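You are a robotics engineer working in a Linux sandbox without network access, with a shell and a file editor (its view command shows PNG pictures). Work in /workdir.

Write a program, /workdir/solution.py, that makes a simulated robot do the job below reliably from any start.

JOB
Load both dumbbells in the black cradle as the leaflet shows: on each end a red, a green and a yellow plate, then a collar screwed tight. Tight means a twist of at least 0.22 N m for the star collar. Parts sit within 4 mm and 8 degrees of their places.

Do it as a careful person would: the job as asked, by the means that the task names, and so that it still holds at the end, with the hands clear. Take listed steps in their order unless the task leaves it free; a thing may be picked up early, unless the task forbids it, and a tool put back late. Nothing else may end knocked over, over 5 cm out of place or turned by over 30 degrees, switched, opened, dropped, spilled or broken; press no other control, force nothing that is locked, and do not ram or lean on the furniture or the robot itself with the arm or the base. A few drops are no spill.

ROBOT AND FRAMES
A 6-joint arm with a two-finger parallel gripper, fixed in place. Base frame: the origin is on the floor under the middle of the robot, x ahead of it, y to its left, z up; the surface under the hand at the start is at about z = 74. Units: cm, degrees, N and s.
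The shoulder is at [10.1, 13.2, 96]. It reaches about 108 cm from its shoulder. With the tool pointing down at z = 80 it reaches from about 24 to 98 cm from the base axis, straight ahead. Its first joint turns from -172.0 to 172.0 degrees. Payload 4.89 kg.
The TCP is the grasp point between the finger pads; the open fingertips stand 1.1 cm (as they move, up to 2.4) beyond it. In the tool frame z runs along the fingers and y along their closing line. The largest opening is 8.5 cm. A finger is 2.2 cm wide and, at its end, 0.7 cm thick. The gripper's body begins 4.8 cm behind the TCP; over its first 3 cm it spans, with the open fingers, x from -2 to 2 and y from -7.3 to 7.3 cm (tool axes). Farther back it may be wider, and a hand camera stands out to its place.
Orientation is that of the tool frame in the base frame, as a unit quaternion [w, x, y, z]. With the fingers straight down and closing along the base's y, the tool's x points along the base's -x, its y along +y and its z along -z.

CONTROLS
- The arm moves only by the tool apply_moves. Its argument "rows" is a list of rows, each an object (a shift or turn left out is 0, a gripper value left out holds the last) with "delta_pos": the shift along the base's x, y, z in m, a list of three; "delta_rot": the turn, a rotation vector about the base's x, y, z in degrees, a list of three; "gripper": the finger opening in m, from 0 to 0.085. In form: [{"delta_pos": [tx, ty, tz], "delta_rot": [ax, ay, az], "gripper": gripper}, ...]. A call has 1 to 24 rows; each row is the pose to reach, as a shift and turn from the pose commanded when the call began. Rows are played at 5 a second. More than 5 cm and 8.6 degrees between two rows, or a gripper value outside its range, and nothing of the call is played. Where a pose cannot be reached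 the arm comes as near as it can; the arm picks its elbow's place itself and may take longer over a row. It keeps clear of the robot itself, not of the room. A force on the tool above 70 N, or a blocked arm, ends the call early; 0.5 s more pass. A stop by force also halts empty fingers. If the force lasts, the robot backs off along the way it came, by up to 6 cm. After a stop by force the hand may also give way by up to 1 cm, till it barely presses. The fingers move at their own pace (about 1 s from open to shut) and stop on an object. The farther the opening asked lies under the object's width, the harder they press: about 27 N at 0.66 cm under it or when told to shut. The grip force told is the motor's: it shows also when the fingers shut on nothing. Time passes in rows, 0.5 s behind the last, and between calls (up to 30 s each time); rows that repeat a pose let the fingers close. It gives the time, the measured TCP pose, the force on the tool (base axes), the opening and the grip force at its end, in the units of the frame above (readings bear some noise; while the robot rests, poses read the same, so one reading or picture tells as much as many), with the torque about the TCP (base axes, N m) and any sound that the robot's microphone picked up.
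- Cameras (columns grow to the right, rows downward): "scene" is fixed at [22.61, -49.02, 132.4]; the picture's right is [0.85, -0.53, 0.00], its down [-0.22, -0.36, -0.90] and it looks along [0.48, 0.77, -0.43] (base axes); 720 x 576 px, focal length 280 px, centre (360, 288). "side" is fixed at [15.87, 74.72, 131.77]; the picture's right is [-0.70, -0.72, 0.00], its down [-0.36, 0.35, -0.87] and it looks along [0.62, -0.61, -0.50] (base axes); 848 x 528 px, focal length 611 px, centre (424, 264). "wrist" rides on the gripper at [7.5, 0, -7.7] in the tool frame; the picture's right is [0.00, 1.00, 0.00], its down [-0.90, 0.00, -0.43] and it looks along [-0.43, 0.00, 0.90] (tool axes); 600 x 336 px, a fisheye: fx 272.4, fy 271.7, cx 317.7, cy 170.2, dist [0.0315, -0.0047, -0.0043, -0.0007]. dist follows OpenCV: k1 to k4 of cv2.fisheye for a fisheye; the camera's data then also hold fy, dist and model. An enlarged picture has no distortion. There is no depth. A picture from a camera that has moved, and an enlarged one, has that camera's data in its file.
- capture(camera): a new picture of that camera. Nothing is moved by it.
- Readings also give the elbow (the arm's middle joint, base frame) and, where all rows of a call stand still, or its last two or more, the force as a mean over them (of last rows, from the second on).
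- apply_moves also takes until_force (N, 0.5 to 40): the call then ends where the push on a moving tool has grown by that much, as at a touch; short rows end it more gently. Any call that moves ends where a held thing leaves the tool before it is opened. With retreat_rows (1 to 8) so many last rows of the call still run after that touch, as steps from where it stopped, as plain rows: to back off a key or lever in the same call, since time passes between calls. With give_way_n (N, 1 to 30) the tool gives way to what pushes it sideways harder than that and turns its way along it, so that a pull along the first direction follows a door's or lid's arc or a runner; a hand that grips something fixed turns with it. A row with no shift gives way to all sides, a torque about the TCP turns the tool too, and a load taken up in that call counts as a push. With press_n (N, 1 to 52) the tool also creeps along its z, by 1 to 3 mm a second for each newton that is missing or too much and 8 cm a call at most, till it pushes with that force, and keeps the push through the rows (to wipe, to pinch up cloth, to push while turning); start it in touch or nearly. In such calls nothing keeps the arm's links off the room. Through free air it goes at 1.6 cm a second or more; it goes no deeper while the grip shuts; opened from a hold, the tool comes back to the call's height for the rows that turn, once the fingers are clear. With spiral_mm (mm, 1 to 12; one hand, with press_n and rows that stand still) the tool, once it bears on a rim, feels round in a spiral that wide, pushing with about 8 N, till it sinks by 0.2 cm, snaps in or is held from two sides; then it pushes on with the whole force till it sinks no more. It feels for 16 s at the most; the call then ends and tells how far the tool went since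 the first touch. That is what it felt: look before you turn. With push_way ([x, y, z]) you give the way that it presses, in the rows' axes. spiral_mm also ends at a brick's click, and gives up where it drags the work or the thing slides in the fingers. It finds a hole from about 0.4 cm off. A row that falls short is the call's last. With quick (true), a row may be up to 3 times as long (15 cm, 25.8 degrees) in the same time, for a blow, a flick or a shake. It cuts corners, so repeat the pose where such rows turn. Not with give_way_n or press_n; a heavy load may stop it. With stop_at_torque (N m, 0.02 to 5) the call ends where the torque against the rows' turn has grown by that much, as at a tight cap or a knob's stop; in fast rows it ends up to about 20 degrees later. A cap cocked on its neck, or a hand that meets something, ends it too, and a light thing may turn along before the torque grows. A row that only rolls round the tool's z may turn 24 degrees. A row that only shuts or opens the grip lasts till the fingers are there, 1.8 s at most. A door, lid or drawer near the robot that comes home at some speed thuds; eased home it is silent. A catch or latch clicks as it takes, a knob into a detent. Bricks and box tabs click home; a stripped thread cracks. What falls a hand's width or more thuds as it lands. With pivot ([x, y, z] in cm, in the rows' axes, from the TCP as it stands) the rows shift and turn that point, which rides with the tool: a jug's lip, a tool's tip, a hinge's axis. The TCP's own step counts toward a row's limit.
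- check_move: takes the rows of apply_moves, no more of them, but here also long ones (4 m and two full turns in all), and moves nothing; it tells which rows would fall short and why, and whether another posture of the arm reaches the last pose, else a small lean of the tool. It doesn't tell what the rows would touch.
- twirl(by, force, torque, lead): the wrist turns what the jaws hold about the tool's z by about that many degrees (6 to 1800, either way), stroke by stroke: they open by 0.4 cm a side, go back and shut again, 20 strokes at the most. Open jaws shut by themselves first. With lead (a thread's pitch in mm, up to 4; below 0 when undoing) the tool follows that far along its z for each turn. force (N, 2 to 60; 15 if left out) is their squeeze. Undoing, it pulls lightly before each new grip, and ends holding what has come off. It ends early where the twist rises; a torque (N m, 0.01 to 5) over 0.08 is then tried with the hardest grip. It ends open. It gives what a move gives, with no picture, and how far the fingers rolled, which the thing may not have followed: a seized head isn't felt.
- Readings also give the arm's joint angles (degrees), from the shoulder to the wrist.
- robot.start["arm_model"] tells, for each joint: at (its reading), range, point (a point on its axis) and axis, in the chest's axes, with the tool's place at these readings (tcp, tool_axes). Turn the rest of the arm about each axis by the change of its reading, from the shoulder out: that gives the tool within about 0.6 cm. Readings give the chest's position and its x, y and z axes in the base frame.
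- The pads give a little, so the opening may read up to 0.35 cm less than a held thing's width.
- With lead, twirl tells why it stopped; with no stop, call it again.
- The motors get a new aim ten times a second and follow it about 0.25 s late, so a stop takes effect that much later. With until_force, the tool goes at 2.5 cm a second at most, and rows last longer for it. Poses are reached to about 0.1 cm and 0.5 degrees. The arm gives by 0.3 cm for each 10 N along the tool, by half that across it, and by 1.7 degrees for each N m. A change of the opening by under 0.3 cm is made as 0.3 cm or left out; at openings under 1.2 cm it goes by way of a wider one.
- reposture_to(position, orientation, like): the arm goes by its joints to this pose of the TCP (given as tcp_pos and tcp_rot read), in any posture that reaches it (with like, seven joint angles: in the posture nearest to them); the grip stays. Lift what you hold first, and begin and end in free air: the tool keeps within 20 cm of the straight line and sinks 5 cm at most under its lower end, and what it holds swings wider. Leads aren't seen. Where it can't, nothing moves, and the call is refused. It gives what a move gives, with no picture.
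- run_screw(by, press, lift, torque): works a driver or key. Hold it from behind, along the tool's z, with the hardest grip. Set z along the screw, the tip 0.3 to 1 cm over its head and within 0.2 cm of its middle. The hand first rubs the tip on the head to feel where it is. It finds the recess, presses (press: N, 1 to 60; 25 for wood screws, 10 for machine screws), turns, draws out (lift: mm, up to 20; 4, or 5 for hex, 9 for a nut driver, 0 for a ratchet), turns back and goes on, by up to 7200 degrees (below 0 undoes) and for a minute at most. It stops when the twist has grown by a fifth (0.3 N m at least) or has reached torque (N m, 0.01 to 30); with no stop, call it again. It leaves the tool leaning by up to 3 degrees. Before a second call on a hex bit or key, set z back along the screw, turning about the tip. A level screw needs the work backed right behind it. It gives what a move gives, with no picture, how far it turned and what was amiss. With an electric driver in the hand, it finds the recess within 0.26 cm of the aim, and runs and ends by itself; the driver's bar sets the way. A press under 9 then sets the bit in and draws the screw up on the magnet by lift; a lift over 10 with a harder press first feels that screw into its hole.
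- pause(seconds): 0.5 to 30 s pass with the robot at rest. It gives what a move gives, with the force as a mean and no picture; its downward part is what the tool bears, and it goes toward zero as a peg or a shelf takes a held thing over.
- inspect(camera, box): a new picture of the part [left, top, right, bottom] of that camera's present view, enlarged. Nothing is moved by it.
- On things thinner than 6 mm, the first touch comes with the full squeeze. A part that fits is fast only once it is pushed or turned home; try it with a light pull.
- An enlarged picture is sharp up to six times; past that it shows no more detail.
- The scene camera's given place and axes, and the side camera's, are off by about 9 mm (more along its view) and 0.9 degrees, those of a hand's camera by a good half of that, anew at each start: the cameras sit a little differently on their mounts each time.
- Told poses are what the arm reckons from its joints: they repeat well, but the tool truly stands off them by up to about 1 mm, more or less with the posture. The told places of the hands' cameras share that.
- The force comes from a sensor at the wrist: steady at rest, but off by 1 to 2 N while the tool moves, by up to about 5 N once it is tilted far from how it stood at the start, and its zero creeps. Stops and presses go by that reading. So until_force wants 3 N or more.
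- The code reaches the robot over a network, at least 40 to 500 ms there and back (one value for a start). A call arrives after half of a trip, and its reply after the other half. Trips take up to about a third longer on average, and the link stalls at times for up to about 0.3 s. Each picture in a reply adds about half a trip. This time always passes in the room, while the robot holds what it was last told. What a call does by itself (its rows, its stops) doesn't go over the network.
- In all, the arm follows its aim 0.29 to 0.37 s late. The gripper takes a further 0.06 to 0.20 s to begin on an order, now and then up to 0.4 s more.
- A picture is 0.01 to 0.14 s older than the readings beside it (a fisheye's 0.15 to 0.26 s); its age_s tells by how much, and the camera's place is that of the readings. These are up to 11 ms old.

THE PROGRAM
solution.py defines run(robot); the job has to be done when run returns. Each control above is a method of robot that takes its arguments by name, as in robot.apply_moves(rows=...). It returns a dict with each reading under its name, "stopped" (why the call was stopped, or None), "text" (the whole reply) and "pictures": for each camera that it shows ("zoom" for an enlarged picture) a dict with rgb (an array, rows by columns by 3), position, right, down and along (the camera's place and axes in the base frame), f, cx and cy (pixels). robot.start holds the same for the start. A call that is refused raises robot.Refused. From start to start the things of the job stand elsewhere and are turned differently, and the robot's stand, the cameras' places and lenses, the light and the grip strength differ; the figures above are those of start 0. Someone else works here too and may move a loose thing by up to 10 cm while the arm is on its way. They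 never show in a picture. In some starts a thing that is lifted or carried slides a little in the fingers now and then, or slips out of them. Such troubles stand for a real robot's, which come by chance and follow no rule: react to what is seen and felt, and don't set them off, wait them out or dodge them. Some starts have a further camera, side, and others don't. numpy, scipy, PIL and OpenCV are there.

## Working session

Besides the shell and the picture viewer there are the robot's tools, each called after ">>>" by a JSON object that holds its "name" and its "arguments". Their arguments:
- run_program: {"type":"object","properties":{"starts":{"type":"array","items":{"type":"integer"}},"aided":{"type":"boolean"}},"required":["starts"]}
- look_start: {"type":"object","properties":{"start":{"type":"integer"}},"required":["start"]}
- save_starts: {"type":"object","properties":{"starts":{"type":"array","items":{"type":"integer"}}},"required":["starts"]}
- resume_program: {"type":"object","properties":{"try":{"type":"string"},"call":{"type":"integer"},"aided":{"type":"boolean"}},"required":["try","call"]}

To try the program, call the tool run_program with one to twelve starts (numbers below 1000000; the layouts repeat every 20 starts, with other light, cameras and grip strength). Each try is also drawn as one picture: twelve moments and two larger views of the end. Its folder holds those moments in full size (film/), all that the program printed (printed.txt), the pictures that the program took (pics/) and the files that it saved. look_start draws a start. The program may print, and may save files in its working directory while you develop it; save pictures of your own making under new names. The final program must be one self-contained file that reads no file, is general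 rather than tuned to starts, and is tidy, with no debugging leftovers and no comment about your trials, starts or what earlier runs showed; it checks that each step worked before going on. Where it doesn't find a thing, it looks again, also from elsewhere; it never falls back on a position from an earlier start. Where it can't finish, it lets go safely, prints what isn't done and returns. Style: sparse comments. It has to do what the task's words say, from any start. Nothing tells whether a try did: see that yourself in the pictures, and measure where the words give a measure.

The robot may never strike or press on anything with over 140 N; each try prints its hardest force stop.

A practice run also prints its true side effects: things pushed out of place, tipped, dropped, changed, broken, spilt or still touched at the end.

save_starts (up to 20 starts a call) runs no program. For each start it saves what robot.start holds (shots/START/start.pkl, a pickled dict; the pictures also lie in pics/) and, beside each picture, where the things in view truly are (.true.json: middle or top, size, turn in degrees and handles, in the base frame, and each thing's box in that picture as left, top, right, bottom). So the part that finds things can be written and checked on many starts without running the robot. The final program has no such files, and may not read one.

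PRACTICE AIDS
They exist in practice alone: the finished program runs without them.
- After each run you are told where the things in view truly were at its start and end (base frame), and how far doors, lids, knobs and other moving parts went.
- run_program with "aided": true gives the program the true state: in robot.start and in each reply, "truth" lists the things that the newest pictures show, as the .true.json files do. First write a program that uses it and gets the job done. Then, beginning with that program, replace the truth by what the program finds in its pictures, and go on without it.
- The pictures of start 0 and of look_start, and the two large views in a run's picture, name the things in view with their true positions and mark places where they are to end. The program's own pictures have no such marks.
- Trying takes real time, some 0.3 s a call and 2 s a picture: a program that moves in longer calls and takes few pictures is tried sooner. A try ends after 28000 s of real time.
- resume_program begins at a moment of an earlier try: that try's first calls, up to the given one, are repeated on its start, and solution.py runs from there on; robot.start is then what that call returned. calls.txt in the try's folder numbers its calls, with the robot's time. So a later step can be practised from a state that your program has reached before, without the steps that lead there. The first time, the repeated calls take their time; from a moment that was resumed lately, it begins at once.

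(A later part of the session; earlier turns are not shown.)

>>> {"name": "run_program", "arguments": {"starts": [1,2,3,5,6,8,9,10,11,12,14,15], "aided": true}}

```text
start 1: the program ran to its end; ended at 56 s after 32 calls; force stops 0; side effects: none; picture: runs/011_start1/film.png
truly, at the start (base frame, cm): dumbbell bar middle [57.3, 17.6, 76.1], turned -177.0 degrees; large red plate middle [81.5, 29.1, 80.3], turned 0.0 degrees; medium green plate middle [81.5, 33.5, 79.6], turned 0.0 degrees; small yellow plate middle [81.5, 24.7, 78.6], turned 0.0 degrees; large red plate middle [81.5, 11.5, 80.3], turned 0.0 degrees; medium green plate middle [81.5, 20.3, 79.6], turned 0.0 degrees; small yellow plate middle [81.5, 15.9, 78.6], turned 0.0 degrees; dumbbell bar middle [68.3, -31.6, 76.1], turned 100.0 degrees; large red plate middle [81.5, -36.3, 80.3], turned 0.0 degrees; medium green plate middle [81.5, -31.9, 79.6], turned 0.0 degrees; small yellow plate middle [81.5, -27.5, 78.6], turned 0.0 degrees; large red plate middle [81.5, -40.7, 80.3], turned 0.0 degrees; medium green plate middle [81.5, -45.1, 79.6], turned 0.0 degrees; small yellow plate middle [81.5, -49.5, 78.6], turned 0.0 degrees; star collar middle [56.3, -7.7, 74.9], turned 145.0 degrees; star collar middle [76.9, 5.0, 74.9], turned -80.0 degrees
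truly, at the end (base frame, cm): dumbbell bar middle [57.3, 17.6, 76.1], turned -177.0 degrees; large red plate middle [81.5, 29.1, 80.3], turned 0.0 degrees; medium green plate middle [81.5, 33.5, 79.6], turned 0.0 degrees; small yellow plate middle [81.5, 24.7, 78.6], turned 0.0 degrees; large red plate middle [81.5, 11.5, 80.3], turned 0.0 degrees; medium green plate middle [81.5, 20.3, 79.6], turned 0.0 degrees; small yellow plate middle [81.5, 15.9, 78.6], turned 0.0 degrees; dumbbell bar middle [68.3, -31.6, 76.1], turned 100.0 degrees; large red plate middle [81.5, -36.3, 80.3], turned 0.0 degrees; medium green plate middle [81.5, -31.9, 79.6], turned 0.0 degrees; small yellow plate middle [81.5, -27.5, 78.6], turned 0.0 degrees; large red plate middle [81.5, -40.7, 80.3], turned 0.0 degrees; medium green plate middle [81.5, -45.1, 79.6], turned 0.0 degrees; small yellow plate middle [81.5, -49.5, 78.6], turned 0.0 degrees; star collar middle [56.3, -7.7, 74.9], turned 145.0 degrees; star collar middle [76.9, 5.0, 74.9], turned -80.0 degrees
0.04479504004120827 [72. -8. 74.] 0.0
top [-4.1  0.  35.8] [-20.  16.  78.  95.  90. -20.]
    [-20.  16.   0.  78.  95.  90. -20.] [-0.02  0.01 -0.03] [0.4 0.3 0.6]
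side [-10.8 -29.   31. ] [-46.  22.  77.  99.  90. -46.]
    [-46.  22.   0.  76.  99.  90. -46.] [ 0.02 -0.03  0.03] [0.2 0.1 0.1]
cal [ -0.  -10.5  25.8] [ -34.   32.   69.   86.   69. -127.]
    [ -34.   32.    0.   69.   86.   69. -127.] [-0.01  0.03 -0.05] [-1.6 -0.4  0.1]
cal [ 0.5  1.2 28.2] [-16.  24.  78. 102.  94. -86.]
    [-16.  24.   0.  78. 102.  95. -86.] [ 0.03 -0.02  0.03] [ 0.3 -0.   0.3]
cal [-13.7   0.   26.2] [-30.  -4. 128. 151.  75. -27.]
    [-30.  -4.   0. 128. 151.  75. -27.] [ 0.01 -0.01 -0.02] [0.1 0.3 1.5]
cal [ 0.5 -1.2 28.2] [-21.  25.  76.  98.  87.  49.]
    [-21.  26.   0.  76.  98.  87.  49.] [-0.   -0.06 -0.04] [-0.4 -0.  -0. ]
cal [-0.  10.5 25.8] [ -0.  26.  82. 109. 115.  90.]
    [ -0.  26.   0.  83. 109. 115.  90.] [-0.01 -0.03  0.03] [1.5 0.9 1. ]
side [-10.8  29.   31. ] [  8.  12.  90. 103.  90.   8.]
    [  8.  12.   0.  90. 103.  90.   8.] [-0.04 -0.06 -0.04] [ 0.1 -0.1  0.4]
back [ 7.7  0.  29.1] [-17.  34.  62.  96.  90. -17.]
    [-17.  34.   0.  62.  96.  90. -17.] [-0.01  0.01 -0.  ] [0.2 0.3 0.6]
front [-13.7   0.   29.2] [-23.   7.  98. 101.  92. -23.]
    [-23.   7.   0.  98. 101.  92. -23.] [-0.04 -0.01 -0.01] [-0.1  0.4  0.2]
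rack [ 3.6 30.  26. ] [  7.  28.  79. 117.  91.   7.]
    [  8.  28.   0.  79. 117.  92.   7.] [-0.04  0.01 -0.  ] [0.4 0.3 0.7]
rack [  3.6 -30.   26. ] [-40.  37.  63. 109.  83. -40.]
    [-40.  38.   0.  63. 109.  83. -40.] [ 0.   -0.03 -0.04] [0.  0.2 0.7]
wall 49.64808225631714

start 2: the program ran to its end; ended at 51 s after 32 calls; force stops 0; side effects: none; picture: runs/011_start2/film.png
truly, at the start (base frame, cm): dumbbell bar middle [51.6, 11.1, 76.1], turned 170.0 degrees; large red plate middle [76.5, 29.1, 80.3], turned 0.0 degrees; medium green plate middle [76.5, 33.5, 79.6], turned 0.0 degrees; small yellow plate middle [76.5, 24.7, 78.6], turned 0.0 degrees; large red plate middle [76.5, 11.5, 80.3], turned 0.0 degrees; medium green plate middle [76.5, 20.3, 79.6], turned 0.0 degrees; small yellow plate middle [76.5, 15.9, 78.6], turned 0.0 degrees; dumbbell bar middle [54.5, -40.5, 76.1], turned 98.0 degrees; large red plate middle [76.5, -36.3, 80.3], turned 0.0 degrees; medium green plate middle [76.5, -31.9, 79.6], turned 0.0 degrees; small yellow plate middle [76.5, -27.5, 78.6], turned 0.0 degrees; large red plate middle [76.5, -40.7, 80.3], turned 0.0 degrees; medium green plate middle [76.5, -45.1, 79.6], turned 0.0 degrees; small yellow plate middle [76.5, -49.5, 78.6], turned 0.0 degrees; star collar middle [80.8, -18.8, 74.9], turned 83.0 degrees; star collar middle [66.1, 5.9, 74.9], turned 104.0 degrees
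truly, at the end (base frame, cm): dumbbell bar middle [51.6, 11.1, 76.1], turned 170.0 degrees; large red plate middle [76.5, 29.1, 80.3], turned 0.0 degrees; medium green plate middle [76.5, 33.5, 79.6], turned 0.0 degrees; small yellow plate middle [76.5, 24.7, 78.6], turned 0.0 degrees; large red plate middle [76.5, 11.5, 80.3], turned 0.0 degrees; medium green plate middle [76.5, 20.3, 79.6], turned 0.0 degrees; small yellow plate middle [76.5, 15.9, 78.6], turned 0.0 degrees; dumbbell bar middle [54.5, -40.5, 76.1], turned 98.0 degrees; large red plate middle [76.5, -36.3, 80.3], turned 0.0 degrees; medium green plate middle [76.5, -31.9, 79.6], turned 0.0 degrees; small yellow plate middle [76.5, -27.5, 78.6], turned 0.0 degrees; large red plate middle [76.5, -40.7, 80.3], turned 0.0 degrees; medium green plate middle [76.5, -45.1, 79.6], turned 0.0 degrees; small yellow plate middle [76.5, -49.5, 78.6], turned 0.0 degrees; star collar middle [80.8, -18.8, 74.9], turned 83.0 degrees; star collar middle [66.1, 5.9, 74.9], turned 104.0 degrees
0.056332942098379135 [68. -8. 74.] 2.5
top [-4.1  0.  35.8] [-21.  10.  85.  96.  90. -24.]
    [-21.  10.   0.  85.  96.  90. -24.] [ 0.01  0.01 -0.03] [0.  0.1 0.3]
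side [-10.8 -29.   31. ] [-48.  20.  80. 100.  90. -50.]
    [-48.  20.   0.  80. 100.  90. -50.] [ 0.01  0.02 -0.02] [-0.1  0.   0.2]
cal [ -0.  -10.5  25.8] [ -36.   28.   75.   87.   70. -131.]
    [ -36.   28.    0.   75.   87.   70. -131.] [-0.03  0.08  0.01] [ 0.1 -0.7  1.3]
cal [ 0.5  1.2 28.2] [-17.  19.  86. 104.  95. -89.]
    [-17.  19.   0.  86. 105.  95. -89.] [-0.04 -0.01  0.02] [-0.2 -0.1 -0. ]
cal [-13.7   0.   26.2] [-35. -10. 132. 147.  72. -34.]
    [-35. -10.   0. 133. 148.  72. -34.] [-0.04  0.07 -0.03] [ 0.7 -0.1  1.5]
cal [ 0.5 -1.2 28.2] [-22.  20.  83. 100.  87.  46.]
    [-22.  20.   0.  83. 100.  87.  46.] [ 0.01 -0.    0.02] [-0.2 -0.1  0.2]
cal [-0.  10.5 25.8] [ -0.  20.  92. 113. 115.  87.]
    [ -1.  20.   0.  92. 114. 115.  86.] [0.08 0.04 0.03] [ 0.3  0.4 -0.8]
side [-10.8  29.   31. ] [  8.   5.  98. 104.  90.   5.]
    [  8.   6.   0.  98. 104.  90.   6.] [0.04 0.02 0.02] [-0.2 -0.2  0.1]
back [ 7.7  0.  29.1] [-17.  28.  71. 100.  90. -20.]
    [-17.  28.   0.  71. 100.  90. -20.] [-0.    0.    0.02] [ 0.1 -0.4  0.4]
front [-13.7   0.   29.2] [-25.   2. 104. 102.  92. -27.]
    [-25.   2.   0. 104. 102.  92. -27.] [ 0.02 -0.   -0.03] [-0.2 -0.2  0. ]
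rack [ 3.6 30.  26. ] [  8.  22.  88. 121.  91.   5.]
    [  8.  22.   0.  88. 121.  91.   6.] [0.01 0.02 0.02] [0.4 0.1 0.9]
rack [  3.6 -30.   26. ] [-42.  34.  69. 110.  83. -44.]
    [-42.  34.   0.  69. 110.  83. -44.] [-0.03 -0.03  0.01] [ 0.5 -0.2  0.7]
wall 59.24763345718384

start 3: the program ran to its end; ended at 53 s after 32 calls; force stops 0; side effects: none; picture: runs/011_start3/film.png
truly, at the start (base frame, cm): dumbbell bar middle [57.7, 27.5, 76.1], turned -177.0 degrees; large red plate middle [76.5, 34.1, 80.3], turned 0.0 degrees; medium green plate middle [76.5, 38.5, 79.6], turned 0.0 degrees; small yellow plate middle [76.5, 29.7, 78.6], turned 0.0 degrees; large red plate middle [76.5, 16.5, 80.3], turned 0.0 degrees; medium green plate middle [76.5, 25.3, 79.6], turned 0.0 degrees; small yellow plate middle [76.5, 20.9, 78.6], turned 0.0 degrees; dumbbell bar middle [55.4, -34.8, 76.1], turned 113.0 degrees; large red plate middle [76.5, -31.3, 80.3], turned 0.0 degrees; medium green plate middle [76.5, -26.9, 79.6], turned 0.0 degrees; small yellow plate middle [76.5, -22.5, 78.6], turned 0.0 degrees; large red plate middle [76.5, -35.7, 80.3], turned 0.0 degrees; medium green plate middle [76.5, -40.1, 79.6], turned 0.0 degrees; small yellow plate middle [76.5, -44.5, 78.6], turned 0.0 degrees; star collar middle [76.0, -14.8, 74.9], turned -154.0 degrees; star collar middle [65.7, 31.3, 74.9], turned 15.0 degrees
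truly, at the end (base frame, cm): dumbbell bar middle [57.7, 27.5, 76.1], turned -177.0 degrees; large red plate middle [76.5, 34.1, 80.3], turned 0.0 degrees; medium green plate middle [76.5, 38.5, 79.6], turned 0.0 degrees; small yellow plate middle [76.5, 29.7, 78.6], turned 0.0 degrees; large red plate middle [76.5, 16.5, 80.3], turned 0.0 degrees; medium green plate middle [76.5, 25.3, 79.6], turned 0.0 degrees; small yellow plate middle [76.5, 20.9, 78.6], turned 0.0 degrees; dumbbell bar middle [55.4, -34.8, 76.1], turned 113.0 degrees; large red plate middle [76.5, -31.3, 80.3], turned 0.0 degrees; medium green plate middle [76.5, -26.9, 79.6], turned 0.0 degrees; small yellow plate middle [76.5, -22.5, 78.6], turned 0.0 degrees; large red plate middle [76.5, -35.7, 80.3], turned 0.0 degrees; medium green plate middle [76.5, -40.1, 79.6], turned 0.0 degrees; small yellow plate middle [76.5, -44.5, 78.6], turned 0.0 degrees; star collar middle [76.0, -14.8, 74.9], turned -154.0 degrees; star collar middle [65.7, 31.3, 74.9], turned 15.0 degrees
0.057131748646497726 [68. -4. 74.] 0.0
top [-4.1  0.  35.8] [-17.  10.  86.  96.  90. -17.]
    [-17.  10.   0.  86.  96.  90. -17.] [ 0.03 -0.05 -0.  ] [-0.2 -0.2  0.2]
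side [-10.8 -29.   31. ] [-46.  15.  87. 102.  90. -46.]
    [-46.  15.   0.  87. 102.  90. -46.] [-0.05 -0.01  0.01] [ 0.1 -0.1  0.2]
cal [ -0.  -10.5  25.8] [ -33.   25.   80.   91.   69. -126.]
    [ -34.   25.    0.   80.   90.   69. -126.] [ 0.   -0.06 -0.01] [-0.5  0.4  0.5]
cal [ 0.5  1.2 28.2] [-13.  19.  86. 104.  94. -83.]
    [-13.  19.   0.  86. 104.  94. -83.] [ 0.01 -0.02  0.07] [ 0.  -0.2  0.2]
cal [-13.7   0.   26.2] [-28. -11. 134. 150.  76. -25.]
    [-28. -11.   0. 134. 150.  76. -25.] [-0.01  0.01  0.04] [ 0.7 -3.1 -1. ]
cal [ 0.5 -1.2 28.2] [-19.  19.  84. 101.  86.  51.]
    [-18.  19.   0.  84. 101.  87.  51.] [-0.01 -0.06 -0.01] [-0.2  0.5  0.3]
cal [-0.  10.5 25.8] [  3.  22.  88. 109. 115.  94.]
    [  3.  22.   0.  88. 109. 116.  93.] [ 0.03 -0.01  0.01] [ 0.5 -1.   0.5]
side [-10.8  29.   31. ] [ 12.   9.  94. 103.  90.  12.]
    [ 12.  10.   0.  94. 104.  90.  12.] [ 0.08 -0.04 -0.03] [ 0.  -0.4  0.4]
back [ 7.7  0.  29.1] [-14.  28.  72. 100.  90. -14.]
    [-14.  28.   0.  72. 100.  90. -14.] [-0.   -0.03 -0.01] [ 0.2 -0.1  0.5]
front [-13.7   0.   29.2] [-20.   1. 104. 101.  92. -20.]
    [-20.   1.   0. 104. 101.  92. -20.] [-0.01  0.   -0.03] [-0.3  0.6  0.6]
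rack [ 3.6 30.  26. ] [ 11.  25.  83. 119.  92.  11.]
    [ 11.  25.   0.  83. 119.  92.  11.] [-0.02  0.02  0.02] [-0.  -1.2 -0.3]
rack [  3.6 -30.   26. ] [-40.  30.  76. 114.  83. -40.]
    [-40.  30.   0.  76. 113.  83. -40.] [-0.06 -0.01  0.01] [ 0.1 -1.1 -0.3]
wall 61.01265001296997

start 5: the program ran to its end; ended at 56 s after 32 calls; force stops 0; side effects: none; picture: runs/011_start5/film.png
truly, at the start (base frame, cm): dumbbell bar middle [62.5, 31.8, 76.1], turned -176.0 degrees; large red plate middle [81.5, 39.1, 80.3], turned 0.0 degrees; medium green plate middle [81.5, 43.5, 79.6], turned 0.0 degrees; small yellow plate middle [81.5, 34.7, 78.6], turned 0.0 degrees; large red plate middle [81.5, 21.5, 80.3], turned 0.0 degrees; medium green plate middle [81.5, 30.3, 79.6], turned 0.0 degrees; small yellow plate middle [81.5, 25.9, 78.6], turned 0.0 degrees; dumbbell bar middle [54.9, -25.4, 76.1], turned 92.0 degrees; large red plate middle [81.5, -26.3, 80.3], turned 0.0 degrees; medium green plate middle [81.5, -21.9, 79.6], turned 0.0 degrees; small yellow plate middle [81.5, -17.5, 78.6], turned 0.0 degrees; large red plate middle [81.5, -30.7, 80.3], turned 0.0 degrees; medium green plate middle [81.5, -35.1, 79.6], turned 0.0 degrees; small yellow plate middle [81.5, -39.5, 78.6], turned 0.0 degrees; star collar middle [62.7, -11.4, 74.9], turned 175.0 degrees; star collar middle [71.0, 20.9, 74.9], turned -86.0 degrees
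truly, at the end (base frame, cm): dumbbell bar middle [62.5, 31.8, 76.1], turned -176.0 degrees; large red plate middle [81.5, 39.1, 80.3], turned 0.0 degrees; medium green plate middle [81.5, 43.5, 79.6], turned 0.0 degrees; small yellow plate middle [81.5, 34.7, 78.6], turned 0.0 degrees; large red plate middle [81.5, 21.5, 80.3], turned 0.0 degrees; medium green plate middle [81.5, 30.3, 79.6], turned 0.0 degrees; small yellow plate middle [81.5, 25.9, 78.6], turned 0.0 degrees; dumbbell bar middle [54.9, -25.4, 76.1], turned 92.0 degrees; large red plate middle [81.5, -26.3, 80.3], turned 0.0 degrees; medium green plate middle [81.5, -21.9, 79.6], turned 0.0 degrees; small yellow plate middle [81.5, -17.5, 78.6], turned 0.0 degrees; large red plate middle [81.5, -30.7, 80.3], turned 0.0 degrees; medium green plate middle [81.5, -35.1, 79.6], turned 0.0 degrees; small yellow plate middle [81.5, -39.5, 78.6], turned 0.0 degrees; star collar middle [62.7, -11.4, 74.9], turned 175.0 degrees; star collar middle [71.0, 20.9, 74.9], turned -86.0 degrees
0.05980253964662552 [73.  1. 74.] 0.0
top [-4.1  0.  35.8] [-11.  17.  77.  95.  90. -11.]
    [-11.  17.   0.  77.  94.  90. -11.] [ 0.01  0.01 -0.02] [0.1 0.2 0.4]
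side [-10.8 -29.   31. ] [-39.  17.  84. 101.  90. -39.]
    [-39.  17.   0.  84. 102.  90. -39.] [-0.02 -0.01  0.03] [ 0.  -0.2  0.5]
cal [ -0.  -10.5  25.8] [ -28.   29.   74.   91.   68. -120.]
    [ -28.   29.    0.   74.   91.   68. -120.] [ 0.02 -0.04 -0.03] [-1.4  0.7 -0.1]
cal [ 0.5  1.2 28.2] [ -8.  26.  76. 100.  94. -78.]
    [ -8.  26.   0.  76. 101.  94. -78.] [-0.03 -0.05 -0.04] [-0.  -0.2  0.6]
cal [-13.7   0.   26.2] [-18.  -3. 128. 154.  81. -15.]
    [-18.  -3.   0. 128. 154.  81. -16.] [0.02 0.   0.03] [ 0.4  0.7 -0.1]
cal [ 0.5 -1.2 28.2] [-13.  26.  76.  99.  86.  57.]
    [-13.  26.   0.  75.  98.  87.  57.] [ 0.03 -0.01  0.01] [-0.4  0.4  0.6]
cal [-0.  10.5 25.8] [  7.  30.  75. 102. 115.  98.]
    [  7.  30.   0.  75. 102. 115.  98.] [ 0.02 -0.01  0.03] [ 1.  -0.3  1. ]
side [-10.8  29.   31. ] [ 16.  19.  82. 101.  90.  16.]
    [ 16.  18.   0.  82. 101.  90.  16.] [-0.05 -0.04  0.01] [-0.   0.4  0.3]
back [ 7.7  0.  29.1] [-10.  35.  61.  96.  90. -10.]
    [-10.  35.   0.  61.  96.  90.  -9.] [ 0.01 -0.02 -0.02] [0.1 0.4 0.7]
front [-13.7   0.   29.2] [-13.   8.  97. 101.  91. -13.]
    [-13.   8.   0.  97. 101.  91. -13.] [-0.04 -0.03 -0.01] [-0.3  0.2  0.8]
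rack [ 3.6 30.  26. ] [ 15.  34.  69. 114.  93.  14.]
    [ 14.  34.   0.  69. 114.  93.  14.] [-0.04 -0.03  0.02] [0.4 0.7 0.8]
rack [  3.6 -30.   26. ] [-34.  33.  71. 113.  84. -34.]
    [-34.  33.   0.  71. 112.  84. -34.] [-0.03 -0.04  0.04] [0.4 0.3 0.4]
wall 63.09356713294983

start 6: the program ran to its end; ended at 50 s after 32 calls; force stops 0; side effects: none; picture: runs/011_start6/film.png
truly, at the start (base frame, cm): dumbbell bar middle [70.0, 31.8, 76.1], turned 176.0 degrees; large red plate middle [91.5, 39.1, 80.3], turned 0.0 degrees; medium green plate middle [91.5, 43.5, 79.6], turned 0.0 degrees; small yellow plate middle [91.5, 34.7, 78.6], turned 0.0 degrees; large red plate middle [91.5, 21.5, 80.3], turned 0.0 degrees; medium green plate middle [91.5, 30.3, 79.6], turned 0.0 degrees; small yellow plate middle [91.5, 25.9, 78.6], turned 0.0 degrees; dumbbell bar middle [70.4, -23.9, 76.1], turned 92.0 degrees; large red plate middle [91.5, -26.3, 80.3], turned 0.0 degrees; medium green plate middle [91.5, -21.9, 79.6], turned 0.0 degrees; small yellow plate middle [91.5, -17.5, 78.6], turned 0.0 degrees; large red plate middle [91.5, -30.7, 80.3], turned 0.0 degrees; medium green plate middle [91.5, -35.1, 79.6], turned 0.0 degrees; small yellow plate middle [91.5, -39.5, 78.6], turned 0.0 degrees; star collar middle [97.4, -9.9, 74.9], turned 130.0 degrees; star collar middle [95.7, 13.4, 74.9], turned 56.0 degrees
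truly, at the end (base frame, cm): dumbbell bar middle [70.0, 31.8, 76.1], turned 176.0 degrees; large red plate middle [91.5, 39.1, 80.3], turned 0.0 degrees; medium green plate middle [91.5, 43.5, 79.6], turned 0.0 degrees; small yellow plate middle [91.5, 34.7, 78.6], turned 0.0 degrees; large red plate middle [91.5, 21.5, 80.3], turned 0.0 degrees; medium green plate middle [91.5, 30.3, 79.6], turned 0.0 degrees; small yellow plate middle [91.5, 25.9, 78.6], turned 0.0 degrees; dumbbell bar middle [70.4, -23.9, 76.1], turned 92.0 degrees; large red plate middle [91.5, -26.3, 80.3], turned 0.0 degrees; medium green plate middle [91.5, -21.9, 79.6], turned 0.0 degrees; small yellow plate middle [91.5, -17.5, 78.6], turned 0.0 degrees; large red plate middle [91.5, -30.7, 80.3], turned 0.0 degrees; medium green plate middle [91.5, -35.1, 79.6], turned 0.0 degrees; small yellow plate middle [91.5, -39.5, 78.6], turned 0.0 degrees; star collar middle [97.4, -9.9, 74.9], turned 130.0 degrees; star collar middle [95.7, 13.4, 74.9], turned 56.0 degrees
0.04915882647037506 [84.  2. 74.] 0.0
top [-4.1  0.  35.8] [-9. 33. 53. 87. 90. -9.]
    [-9. 33.  0. 53. 87. 90. -9.] [-0.05 -0.02 -0.03] [-0.1  0.4 -0. ]
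side [-10.8 -29.   31. ] [-33.  31.  64.  95.  90. -33.]
    [-33.  31.   0.  64.  96.  90. -33.] [-0.05 -0.02 -0.01] [-0.1  0.2 -0.2]
cal [ -0.  -10.5  25.8] [ -23.   45.   48.   83.   67. -115.]
    [ -23.   45.    0.   49.   83.   67. -115.] [-0.04  0.07 -0.02] [-0.2  0.6 -0.4]
cal [ 0.5  1.2 28.2] [ -6.  43.  48.  90.  94. -76.]
    [ -6.  43.   0.  48.  90.  94. -76.] [-0.03 -0.02 -0.03] [-0.2 -0.5 -0.1]
cal [-13.7   0.   26.2] [-13.  12. 111. 153.  84. -11.]
    [-13.  12.   0. 111. 153.  83. -11.] [-0.04 -0.03 -0.  ] [-0.6  0.3  0.2]
cal [ 0.5 -1.2 28.2] [-10.  43.  48.  88.  86.  59.]
    [-10.  43.   0.  48.  88.  86.  60.] [-0.02  0.02 -0.01] [-0.4  0.3 -0.1]
cal [-0.  10.5 25.8] [  7.  47.  47.  91. 115.  98.]
    [  7.  47.   0.  47.  91. 115.  98.] [ 0.03 -0.01 -0.03] [ 0.  -0.5  0.4]
side [-10.8  29.   31. ] [14. 34. 60. 94. 90. 14.]
    [14. 33.  0. 60. 94. 90. 14.] [-0.05 -0.01  0.01] [-0.  -0.2 -0.1]
back [ 7.7  0.  29.1] [-8. 59. 18. 77. 90. -8.]
    [-8. 58.  0. 18. 77. 90. -8.] [-0.01  0.   -0.04] [-0.1  0.   0. ]
front [-13.7   0.   29.2] [-10.  23.  78.  96.  91. -10.]
    [-10.  23.   0.  78.  96.  91. -10.] [ 0.01  0.04 -0.01] [-0.2  0.  -0.2]
rack [ 3.6 30.  26. ] [ 13.  52.  38. 101.  92.  13.]
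    [ 13.  52.   0.  38. 100.  92.  13.] [-0.06  0.    0.04] [-0.1  0.2  0. ]
rack [  3.6 -30.   26. ] [-29.  49.  44. 102.  85. -29.]
    [-29.  49.   0.  43. 101.  85. -29.] [-0.03  0.01 -0.01] [-0.3  0.2 -0. ]
wall 55.88666796684265

start 8: the program ran to its end; ended at 50 s after 32 calls; force stops 0; side effects: none; picture: runs/011_start8/film.png
truly, at the start (base frame, cm): dumbbell bar middle [71.5, 22.5, 76.1], turned -165.0 degrees; large red plate middle [86.5, 29.1, 80.3], turned 0.0 degrees; medium green plate middle [86.5, 33.5, 79.6], turned 0.0 degrees; small yellow plate middle [86.5, 24.7, 78.6], turned 0.0 degrees; large red plate middle [86.5, 11.5, 80.3], turned 0.0 degrees; medium green plate middle [86.5, 20.3, 79.6], turned 0.0 degrees; small yellow plate middle [86.5, 15.9, 78.6], turned 0.0 degrees; dumbbell bar middle [63.6, -30.7, 76.1], turned 101.0 degrees; large red plate middle [86.5, -36.3, 80.3], turned 0.0 degrees; medium green plate middle [86.5, -31.9, 79.6], turned 0.0 degrees; small yellow plate middle [86.5, -27.5, 78.6], turned 0.0 degrees; large red plate middle [86.5, -40.7, 80.3], turned 0.0 degrees; medium green plate middle [86.5, -45.1, 79.6], turned 0.0 degrees; small yellow plate middle [86.5, -49.5, 78.6], turned 0.0 degrees; star collar middle [74.5, -21.0, 74.9], turned 33.0 degrees; star collar middle [57.8, -0.3, 74.9], turned -39.0 degrees
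truly, at the end (base frame, cm): dumbbell bar middle [71.5, 22.5, 76.1], turned -165.0 degrees; large red plate middle [86.5, 29.1, 80.3], turned 0.0 degrees; medium green plate middle [86.5, 33.5, 79.6], turned 0.0 degrees; small yellow plate middle [86.5, 24.7, 78.6], turned 0.0 degrees; large red plate middle [86.5, 11.5, 80.3], turned 0.0 degrees; medium green plate middle [86.5, 20.3, 79.6], turned 0.0 degrees; small yellow plate middle [86.5, 15.9, 78.6], turned 0.0 degrees; dumbbell bar middle [63.6, -30.7, 76.1], turned 101.0 degrees; large red plate middle [86.5, -36.3, 80.3], turned 0.0 degrees; medium green plate middle [86.5, -31.9, 79.6], turned 0.0 degrees; small yellow plate middle [86.5, -27.5, 78.6], turned 0.0 degrees; large red plate middle [86.5, -40.7, 80.3], turned 0.0 degrees; medium green plate middle [86.5, -45.1, 79.6], turned 0.0 degrees; small yellow plate middle [86.5, -49.5, 78.6], turned 0.0 degrees; star collar middle [74.5, -21.0, 74.9], turned 33.0 degrees; star collar middle [57.8, -0.3, 74.9], turned -39.0 degrees
0.05239247903227806 [78. -8. 74.] 0.0
top [-4.1  0.  35.8] [-18.  25.  66.  92.  90. -18.]
    [-18.  24.   0.  67.  92.  90. -18.] [-0.01 -0.04 -0.01] [0.1 0.2 0.3]
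side [-10.8 -29.   31. ] [-42.  30.  66.  96.  90. -42.]
    [-42.  30.   0.  66.  96.  90. -42.] [-0.03 -0.01  0.05] [-0.1 -0.3  0.2]
cal [ -0.  -10.5  25.8] [ -32.   41.   55.   82.   69. -125.]
    [ -32.   41.    0.   56.   82.   68. -125.] [-0.02 -0.05 -0.  ] [-1.4  1.2 -1. ]
cal [ 0.5  1.2 28.2] [-14.  33.  65.  97.  94. -84.]
    [-14.  33.   0.  65.  97.  94. -84.] [-0.04  0.    0.  ] [-0.1  0.1  0.2]
cal [-13.7   0.   26.2] [-27.   5. 119. 152.  77. -23.]
    [-27.   5.   0. 119. 152.  77. -23.] [-0.05 -0.04  0.04] [-1.1 -0.3  2.8]
cal [ 0.5 -1.2 28.2] [-19.  34.  62.  94.  87.  51.]
    [-19.  34.   0.  63.  94.  86.  51.] [-0.02 -0.01  0.  ] [0.2 0.6 0.1]
cal [-0.  10.5 25.8] [ -0.  34.  70. 104. 116.  90.]
    [ -0.  34.   0.  70. 105. 115.  90.] [-0.01 -0.04  0.04] [ 1.  -0.3  1.9]
side [-10.8  29.   31. ] [  7.  20.  80. 101.  90.   7.]
    [  7.  20.   0.  80. 100.  90.   7.] [-0.03  0.01  0.02] [-0.3  0.1  0.5]
back [ 7.7  0.  29.1] [-15.  44.  45.  89.  90. -15.]
    [-16.  44.   0.  45.  89.  90. -15.] [-0.03 -0.05  0.02] [-0.4  0.6  0.7]
front [-13.7   0.   29.2] [-20.  15.  88.  99.  92. -20.]
    [-20.  15.   0.  88.  99.  91. -20.] [-0.02  0.    0.01] [ 0.   0.5 -0.1]
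rack [ 3.6 30.  26. ] [  7.  36.  66. 113.  91.   7.]
    [  7.  36.   0.  66. 112.  91.   7.] [ 0.   -0.02  0.03] [-1.  -0.2  1.1]
rack [  3.6 -30.   26. ] [-38.  46.  49. 103.  84. -37.]
    [-38.  46.   0.  48. 103.  84. -37.] [-0.04 -0.04  0.04] [-0.4  0.   1.2]
wall 62.130680084228516

start 9: the program ran to its end; ended at 53 s after 32 calls; force stops 0; side effects: none; picture: runs/011_start9/film.png
truly, at the start (base frame, cm): dumbbell bar middle [67.1, 33.1, 76.1], turned 176.0 degrees; large red plate middle [91.5, 44.1, 80.3], turned 0.0 degrees; medium green plate middle [91.5, 48.5, 79.6], turned 0.0 degrees; small yellow plate middle [91.5, 39.7, 78.6], turned 0.0 degrees; large red plate middle [91.5, 26.5, 80.3], turned 0.0 degrees; medium green plate middle [91.5, 35.3, 79.6], turned 0.0 degrees; small yellow plate middle [91.5, 30.9, 78.6], turned 0.0 degrees; dumbbell bar middle [74.3, -16.3, 76.1], turned 72.0 degrees; large red plate middle [91.5, -21.3, 80.3], turned 0.0 degrees; medium green plate middle [91.5, -16.9, 79.6], turned 0.0 degrees; small yellow plate middle [91.5, -12.5, 78.6], turned 0.0 degrees; large red plate middle [91.5, -25.7, 80.3], turned 0.0 degrees; medium green plate middle [91.5, -30.1, 79.6], turned 0.0 degrees; small yellow plate middle [91.5, -34.5, 78.6], turned 0.0 degrees; star collar middle [102.3, -3.9, 74.9], turned -83.0 degrees; star collar middle [82.9, 18.3, 74.9], turned -177.0 degrees
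truly, at the end (base frame, cm): dumbbell bar middle [67.1, 33.1, 76.1], turned 176.0 degrees; large red plate middle [91.5, 44.1, 80.3], turned 0.0 degrees; medium green plate middle [91.5, 48.5, 79.6], turned 0.0 degrees; small yellow plate middle [91.5, 39.7, 78.6], turned 0.0 degrees; large red plate middle [91.5, 26.5, 80.3], turned 0.0 degrees; medium green plate middle [91.5, 35.3, 79.6], turned 0.0 degrees; small yellow plate middle [91.5, 30.9, 78.6], turned 0.0 degrees; dumbbell bar middle [74.3, -16.3, 76.1], turned 72.0 degrees; large red plate middle [91.5, -21.3, 80.3], turned 0.0 degrees; medium green plate middle [91.5, -16.9, 79.6], turned 0.0 degrees; small yellow plate middle [91.5, -12.5, 78.6], turned 0.0 degrees; large red plate middle [91.5, -25.7, 80.3], turned 0.0 degrees; medium green plate middle [91.5, -30.1, 79.6], turned 0.0 degrees; small yellow plate middle [91.5, -34.5, 78.6], turned 0.0 degrees; star collar middle [102.3, -3.9, 74.9], turned -83.0 degrees; star collar middle [82.9, 18.3, 74.9], turned -177.0 degrees
0.03314477205276489 [81.  7. 74.] 0.0
top [-4.1  0.  35.8] [-5. 29. 60. 89. 90. -5.]
    [-5. 29.  0. 60. 89. 90. -5.] [-0.03  0.07 -0.05] [-0.4  0.2  0.1]
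side [-10.8 -29.   31. ] [-30.  24.  74.  99.  90. -30.]
    [-30.  24.   0.  74.  99.  90. -30.] [-0.02 -0.01 -0.  ] [-0.1 -0.3  0.1]
cal [ -0.  -10.5  25.8] [ -21.   39.   60.   89.   66. -113.]
    [ -21.   38.    0.   60.   89.   66. -113.] [-0.04 -0.02 -0.  ] [-0.6  1.1 -0.1]
cal [ 0.5  1.2 28.2] [ -3.  38.  55.  93.  94. -72.]
    [ -2.  38.   0.  56.  93.  94. -73.] [-0.    0.02 -0.02] [-0.1 -0.2 -0.3]
cal [-13.7   0.   26.2] [ -8.   9. 115. 154.  86.  -7.]
    [ -8.   9.   0. 115. 154.  86.  -6.] [-0.02  0.08  0.02] [-0.1 -0.2  1.2]
cal [ 0.5 -1.2 28.2] [-7. 38. 57. 92. 86. 63.]
    [-7. 38.  0. 57. 92. 86. 63.] [-0.04 -0.   -0.05] [-0.5  0.5  0. ]
cal [-0.  10.5 25.8] [ 11.  45.  51.  90. 115. 102.]
    [ 11.  44.   0.  51.  91. 115. 102.] [-0.04  0.03  0.04] [ 0.3 -0.6  0.4]
side [-10.8  29.   31. ] [19. 33. 61. 94. 90. 19.]
    [19. 33.  0. 61. 94. 90. 19.] [-0.06  0.   -0.01] [-0.1 -0.4  0.1]
back [ 7.7  0.  29.1] [-4. 50. 34. 85. 90. -4.]
    [-4. 50.  0. 33. 84. 90. -4.] [-0.04  0.   -0.03] [-0.2  0.2  0.1]
front [-13.7   0.   29.2] [-6. 19. 83. 97. 90. -6.]
    [-6. 19.  0. 83. 98. 90. -6.] [-0.01 -0.02 -0.03] [ 0.   0.  -0.4]
rack [ 3.6 30.  26. ] [ 17.  50.  41. 102.  93.  17.]
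    [ 17.  50.   0.  41. 102.  93.  17.] [-0.02  0.03 -0.04] [0.2 0.2 0.2]
rack [  3.6 -30.   26. ] [-27.  41.  58. 108.  85. -27.]
    [-27.  41.   0.  58. 108.  85. -27.] [ 0.04  0.01 -0.06] [-0.3 -0.1  0.2]
wall 60.321099281311035

start 10: the program ran to its end; ended at 52 s after 32 calls; force stops 0; side effects: none; picture: runs/011_start10/film.png
truly, at the start (base frame, cm): dumbbell bar middle [63.7, -29.7, 76.1], turned 131.0 degrees; large red plate middle [81.8, -33.5, 80.3], turned 0.0 degrees; medium green plate middle [84.9, -30.4, 79.6], turned 0.0 degrees; small yellow plate middle [78.6, -36.6, 78.6], turned 0.0 degrees; large red plate middle [69.3, -45.9, 80.3], turned 0.0 degrees; medium green plate middle [75.5, -39.7, 79.6], turned 0.0 degrees; small yellow plate middle [72.4, -42.8, 78.6], turned 0.0 degrees; dumbbell bar middle [24.4, -69.7, 76.1], turned 65.0 degrees; large red plate middle [35.5, -79.7, 80.3], turned 0.0 degrees; medium green plate middle [38.6, -76.6, 79.6], turned 0.0 degrees; small yellow plate middle [41.7, -73.5, 78.6], turned 0.0 degrees; large red plate middle [32.4, -82.9, 80.3], turned 0.0 degrees; medium green plate middle [29.3, -86.0, 79.6], turned 0.0 degrees; small yellow plate middle [26.2, -89.1, 78.6], turned 0.0 degrees; star collar middle [34.5, -52.9, 74.9], turned -91.0 degrees; star collar middle [69.7, -58.4, 74.9], turned -107.0 degrees
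truly, at the end (base frame, cm): dumbbell bar middle [63.7, -29.7, 76.1], turned 131.0 degrees; large red plate middle [81.8, -33.5, 80.3], turned 0.0 degrees; medium green plate middle [84.9, -30.4, 79.6], turned 0.0 degrees; small yellow plate middle [78.6, -36.6, 78.6], turned 0.0 degrees; large red plate middle [69.3, -45.9, 80.3], turned 0.0 degrees; medium green plate middle [75.5, -39.7, 79.6], turned 0.0 degrees; small yellow plate middle [72.4, -42.8, 78.6], turned 0.0 degrees; dumbbell bar middle [24.4, -69.7, 76.1], turned 65.0 degrees; large red plate middle [35.5, -79.7, 80.3], turned 0.0 degrees; medium green plate middle [38.6, -76.6, 79.6], turned 0.0 degrees; small yellow plate middle [41.7, -73.5, 78.6], turned 0.0 degrees; large red plate middle [32.4, -82.9, 80.3], turned 0.0 degrees; medium green plate middle [29.3, -86.0, 79.6], turned 0.0 degrees; small yellow plate middle [26.2, -89.1, 78.6], turned 0.0 degrees; star collar middle [34.5, -52.9, 74.9], turned -91.0 degrees; star collar middle [69.7, -58.4, 74.9], turned -107.0 degrees
0.023552900180220604 [ 50. -54.  74.] -45.0
top [-4.1  0.  35.8] [-63.  20.  72.  93.  90. -18.]
    [-63.  20.   0.  72.  93.  90. -18.] [-0.01  0.01  0.03] [ 0.2 -0.2  0.7]
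side [-10.8 -29.   31. ] [-88.  26.  72.  98.  90. -43.]
    [-88.  26.   0.  72.  98.  90. -43.] [-0.02  0.01 -0.03] [0.  0.1 0.4]
cal [ -0.  -10.5  25.8] [ -77.   36.   63.   85.   69. -125.]
    [ -77.   36.    0.   63.   85.   68. -125.] [-0.06  0.01 -0.04] [0.6 0.3 2.5]
cal [ 0.5  1.2 28.2] [-59.  29.  71.  99.  94. -84.]
    [-59.  29.   0.  71. 100.  94. -84.] [0.02 0.02 0.  ] [-0.1 -0.2  0.1]
cal [-13.7   0.   26.2] [-72.   1. 124. 152.  77. -24.]
    [-72.   1.   0. 124. 152.  77. -24.] [-0.05  0.01 -0.  ] [0.6 0.3 2.1]
cal [ 0.5 -1.2 28.2] [-64.  30.  69.  96.  87.  51.]
    [-64.  30.   0.  69.  96.  86.  51.] [ 0.01 -0.01  0.04] [-0.4  0.1  0.5]
cal [-0.  10.5 25.8] [-45.  31.  75. 106. 115.  90.]
    [-45.  31.   0.  76. 106. 115.  90.] [ 0.02 -0.01 -0.  ] [-0.4  0.4 -0.3]
side [-10.8  29.   31. ] [-37.  17.  84. 102.  90.   8.]
    [-37.  17.   0.  84. 102.  90.   8.] [-0.05 -0.    0.01] [-0.2 -0.3  0.4]
back [ 7.7  0.  29.1] [-60.  39.  53.  93.  90. -15.]
    [-60.  39.   0.  54.  93.  90. -15.] [-0.   -0.02 -0.  ] [0.1 0.2 0.6]
front [-13.7   0.   29.2] [-65.  11.  93. 100.  92. -20.]
    [-65.  11.   0.  93. 100.  91. -20.] [-0.03  0.04  0.  ] [-0.2 -0.   0.2]
rack [ 3.6 30.  26. ] [-37.  33.  71. 115.  91.   8.]
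    [-37.  33.   0.  71. 115.  92.   8.] [-0.02  0.04  0.01] [0.4 0.2 1. ]
rack [  3.6 -30.   26. ] [-83.  41.  57. 106.  84. -38.]
    [-83.  41.   0.  57. 107.  84. -38.] [ 0.    0.01 -0.02] [ 0.3 -0.2  1.1]
wall 59.167165994644165

start 11: the program ran to its end; ended at 50 s after 32 calls; force stops 0; side effects: none; picture: runs/011_start11/film.png
truly, at the start (base frame, cm): dumbbell bar middle [62.2, 21.3, 76.1], turned -178.0 degrees; large red plate middle [86.5, 34.1, 80.3], turned 0.0 degrees; medium green plate middle [86.5, 38.5, 79.6], turned 0.0 degrees; small yellow plate middle [86.5, 29.7, 78.6], turned 0.0 degrees; large red plate middle [86.5, 16.5, 80.3], turned 0.0 degrees; medium green plate middle [86.5, 25.3, 79.6], turned 0.0 degrees; small yellow plate middle [86.5, 20.9, 78.6], turned 0.0 degrees; dumbbell bar middle [67.3, -31.6, 76.1], turned 83.0 degrees; large red plate middle [86.5, -31.3, 80.3], turned 0.0 degrees; medium green plate middle [86.5, -26.9, 79.6], turned 0.0 degrees; small yellow plate middle [86.5, -22.5, 78.6], turned 0.0 degrees; large red plate middle [86.5, -35.7, 80.3], turned 0.0 degrees; medium green plate middle [86.5, -40.1, 79.6], turned 0.0 degrees; small yellow plate middle [86.5, -44.5, 78.6], turned 0.0 degrees; star collar middle [94.2, -14.1, 74.9], turned -61.0 degrees; star collar middle [71.7, 17.7, 74.9], turned 31.0 degrees
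truly, at the end (base frame, cm): dumbbell bar middle [62.2, 21.3, 76.1], turned -178.0 degrees; large red plate middle [86.5, 34.1, 80.3], turned 0.0 degrees; medium green plate middle [86.5, 38.5, 79.6], turned 0.0 degrees; small yellow plate middle [86.5, 29.7, 78.6], turned 0.0 degrees; large red plate middle [86.5, 16.5, 80.3], turned 0.0 degrees; medium green plate middle [86.5, 25.3, 79.6], turned 0.0 degrees; small yellow plate middle [86.5, 20.9, 78.6], turned 0.0 degrees; dumbbell bar middle [67.3, -31.6, 76.1], turned 83.0 degrees; large red plate middle [86.5, -31.3, 80.3], turned 0.0 degrees; medium green plate middle [86.5, -26.9, 79.6], turned 0.0 degrees; small yellow plate middle [86.5, -22.5, 78.6], turned 0.0 degrees; large red plate middle [86.5, -35.7, 80.3], turned 0.0 degrees; medium green plate middle [86.5, -40.1, 79.6], turned 0.0 degrees; small yellow plate middle [86.5, -44.5, 78.6], turned 0.0 degrees; star collar middle [94.2, -14.1, 74.9], turned -61.0 degrees; star collar middle [71.7, 17.7, 74.9], turned 31.0 degrees
0.038143888115882874 [78. -2. 74.] 0.0
top [-4.1  0.  35.8] [-13.  24.  68.  92.  90. -13.]
    [-13.  24.   0.  67.  92.  90. -13.] [ 0.02  0.03 -0.05] [ 0.2  0.  -0.5]
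side [-10.8 -29.   31. ] [-38.  25.  72.  98.  90. -38.]
    [-38.  26.   0.  72.  98.  90. -38.] [-0.03  0.01 -0.02] [ 0.6 -0.2 -0.4]
cal [ -0.  -10.5  25.8] [ -28.   37.   61.   86.   68. -120.]
    [ -28.   37.    0.   62.   86.   68. -120.] [-0.05 -0.06 -0.  ] [-0.4 -0.1  0.4]
cal [ 0.5  1.2 28.2] [-10.  33.  65.  97.  94. -80.]
    [-10.  33.   0.  65.  97.  94. -80.] [-0.01 -0.02  0.05] [-0.1 -0.1 -1. ]
cal [-13.7   0.   26.2] [-19.   4. 120. 154.  80. -17.]
    [-20.   4.   0. 120. 153.  80. -17.] [-0.05  0.    0.03] [-0.6 -0.5  0.4]
cal [ 0.5 -1.2 28.2] [-14.  33.  64.  95.  86.  55.]
    [-14.  33.   0.  64.  94.  86.  55.] [ 0.04 -0.01  0.04] [0.2 0.2 0.2]
cal [-0.  10.5 25.8] [  4.  36.  67. 100. 115.  95.]
    [  4.  36.   0.  67. 101. 115.  95.] [-0.05 -0.    0.05] [ 0.5 -0.2 -1.1]
side [-10.8  29.   31. ] [12. 23. 76. 99. 90. 12.]
    [12. 23.  0. 76. 99. 90. 12.] [-0.01 -0.01  0.04] [-0.1 -0.3 -0.3]
back [ 7.7  0.  29.1] [-11.  43.  46.  90.  90. -11.]
    [-11.  44.   0.  46.  90.  90. -11.] [-0.   -0.03 -0.03] [ 0.3  0.  -0.5]
front [-13.7   0.   29.2] [-15.  14.  89.  99.  91. -15.]
    [-15.  14.   0.  89.  99.  91. -15.] [-0.04  0.03  0.  ] [-0.1 -0.  -0.4]
rack [ 3.6 30.  26. ] [ 11.  39.  61. 110.  92.  11.]
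    [ 11.  39.   0.  61. 110.  92.  11.] [ 0.01 -0.04 -0.  ] [ 0.5  0.  -0.2]
rack [  3.6 -30.   26. ] [-34.  42.  57. 107.  84. -34.]
    [-34.  42.   0.  56. 107.  84. -34.] [ 0.   -0.02 -0.01] [-0.   0.1  0. ]
wall 49.81320762634277

start 12: the program ran to its end; ended at 56 s after 32 calls; force stops 0; side effects: none; picture: runs/011_start12/film.png
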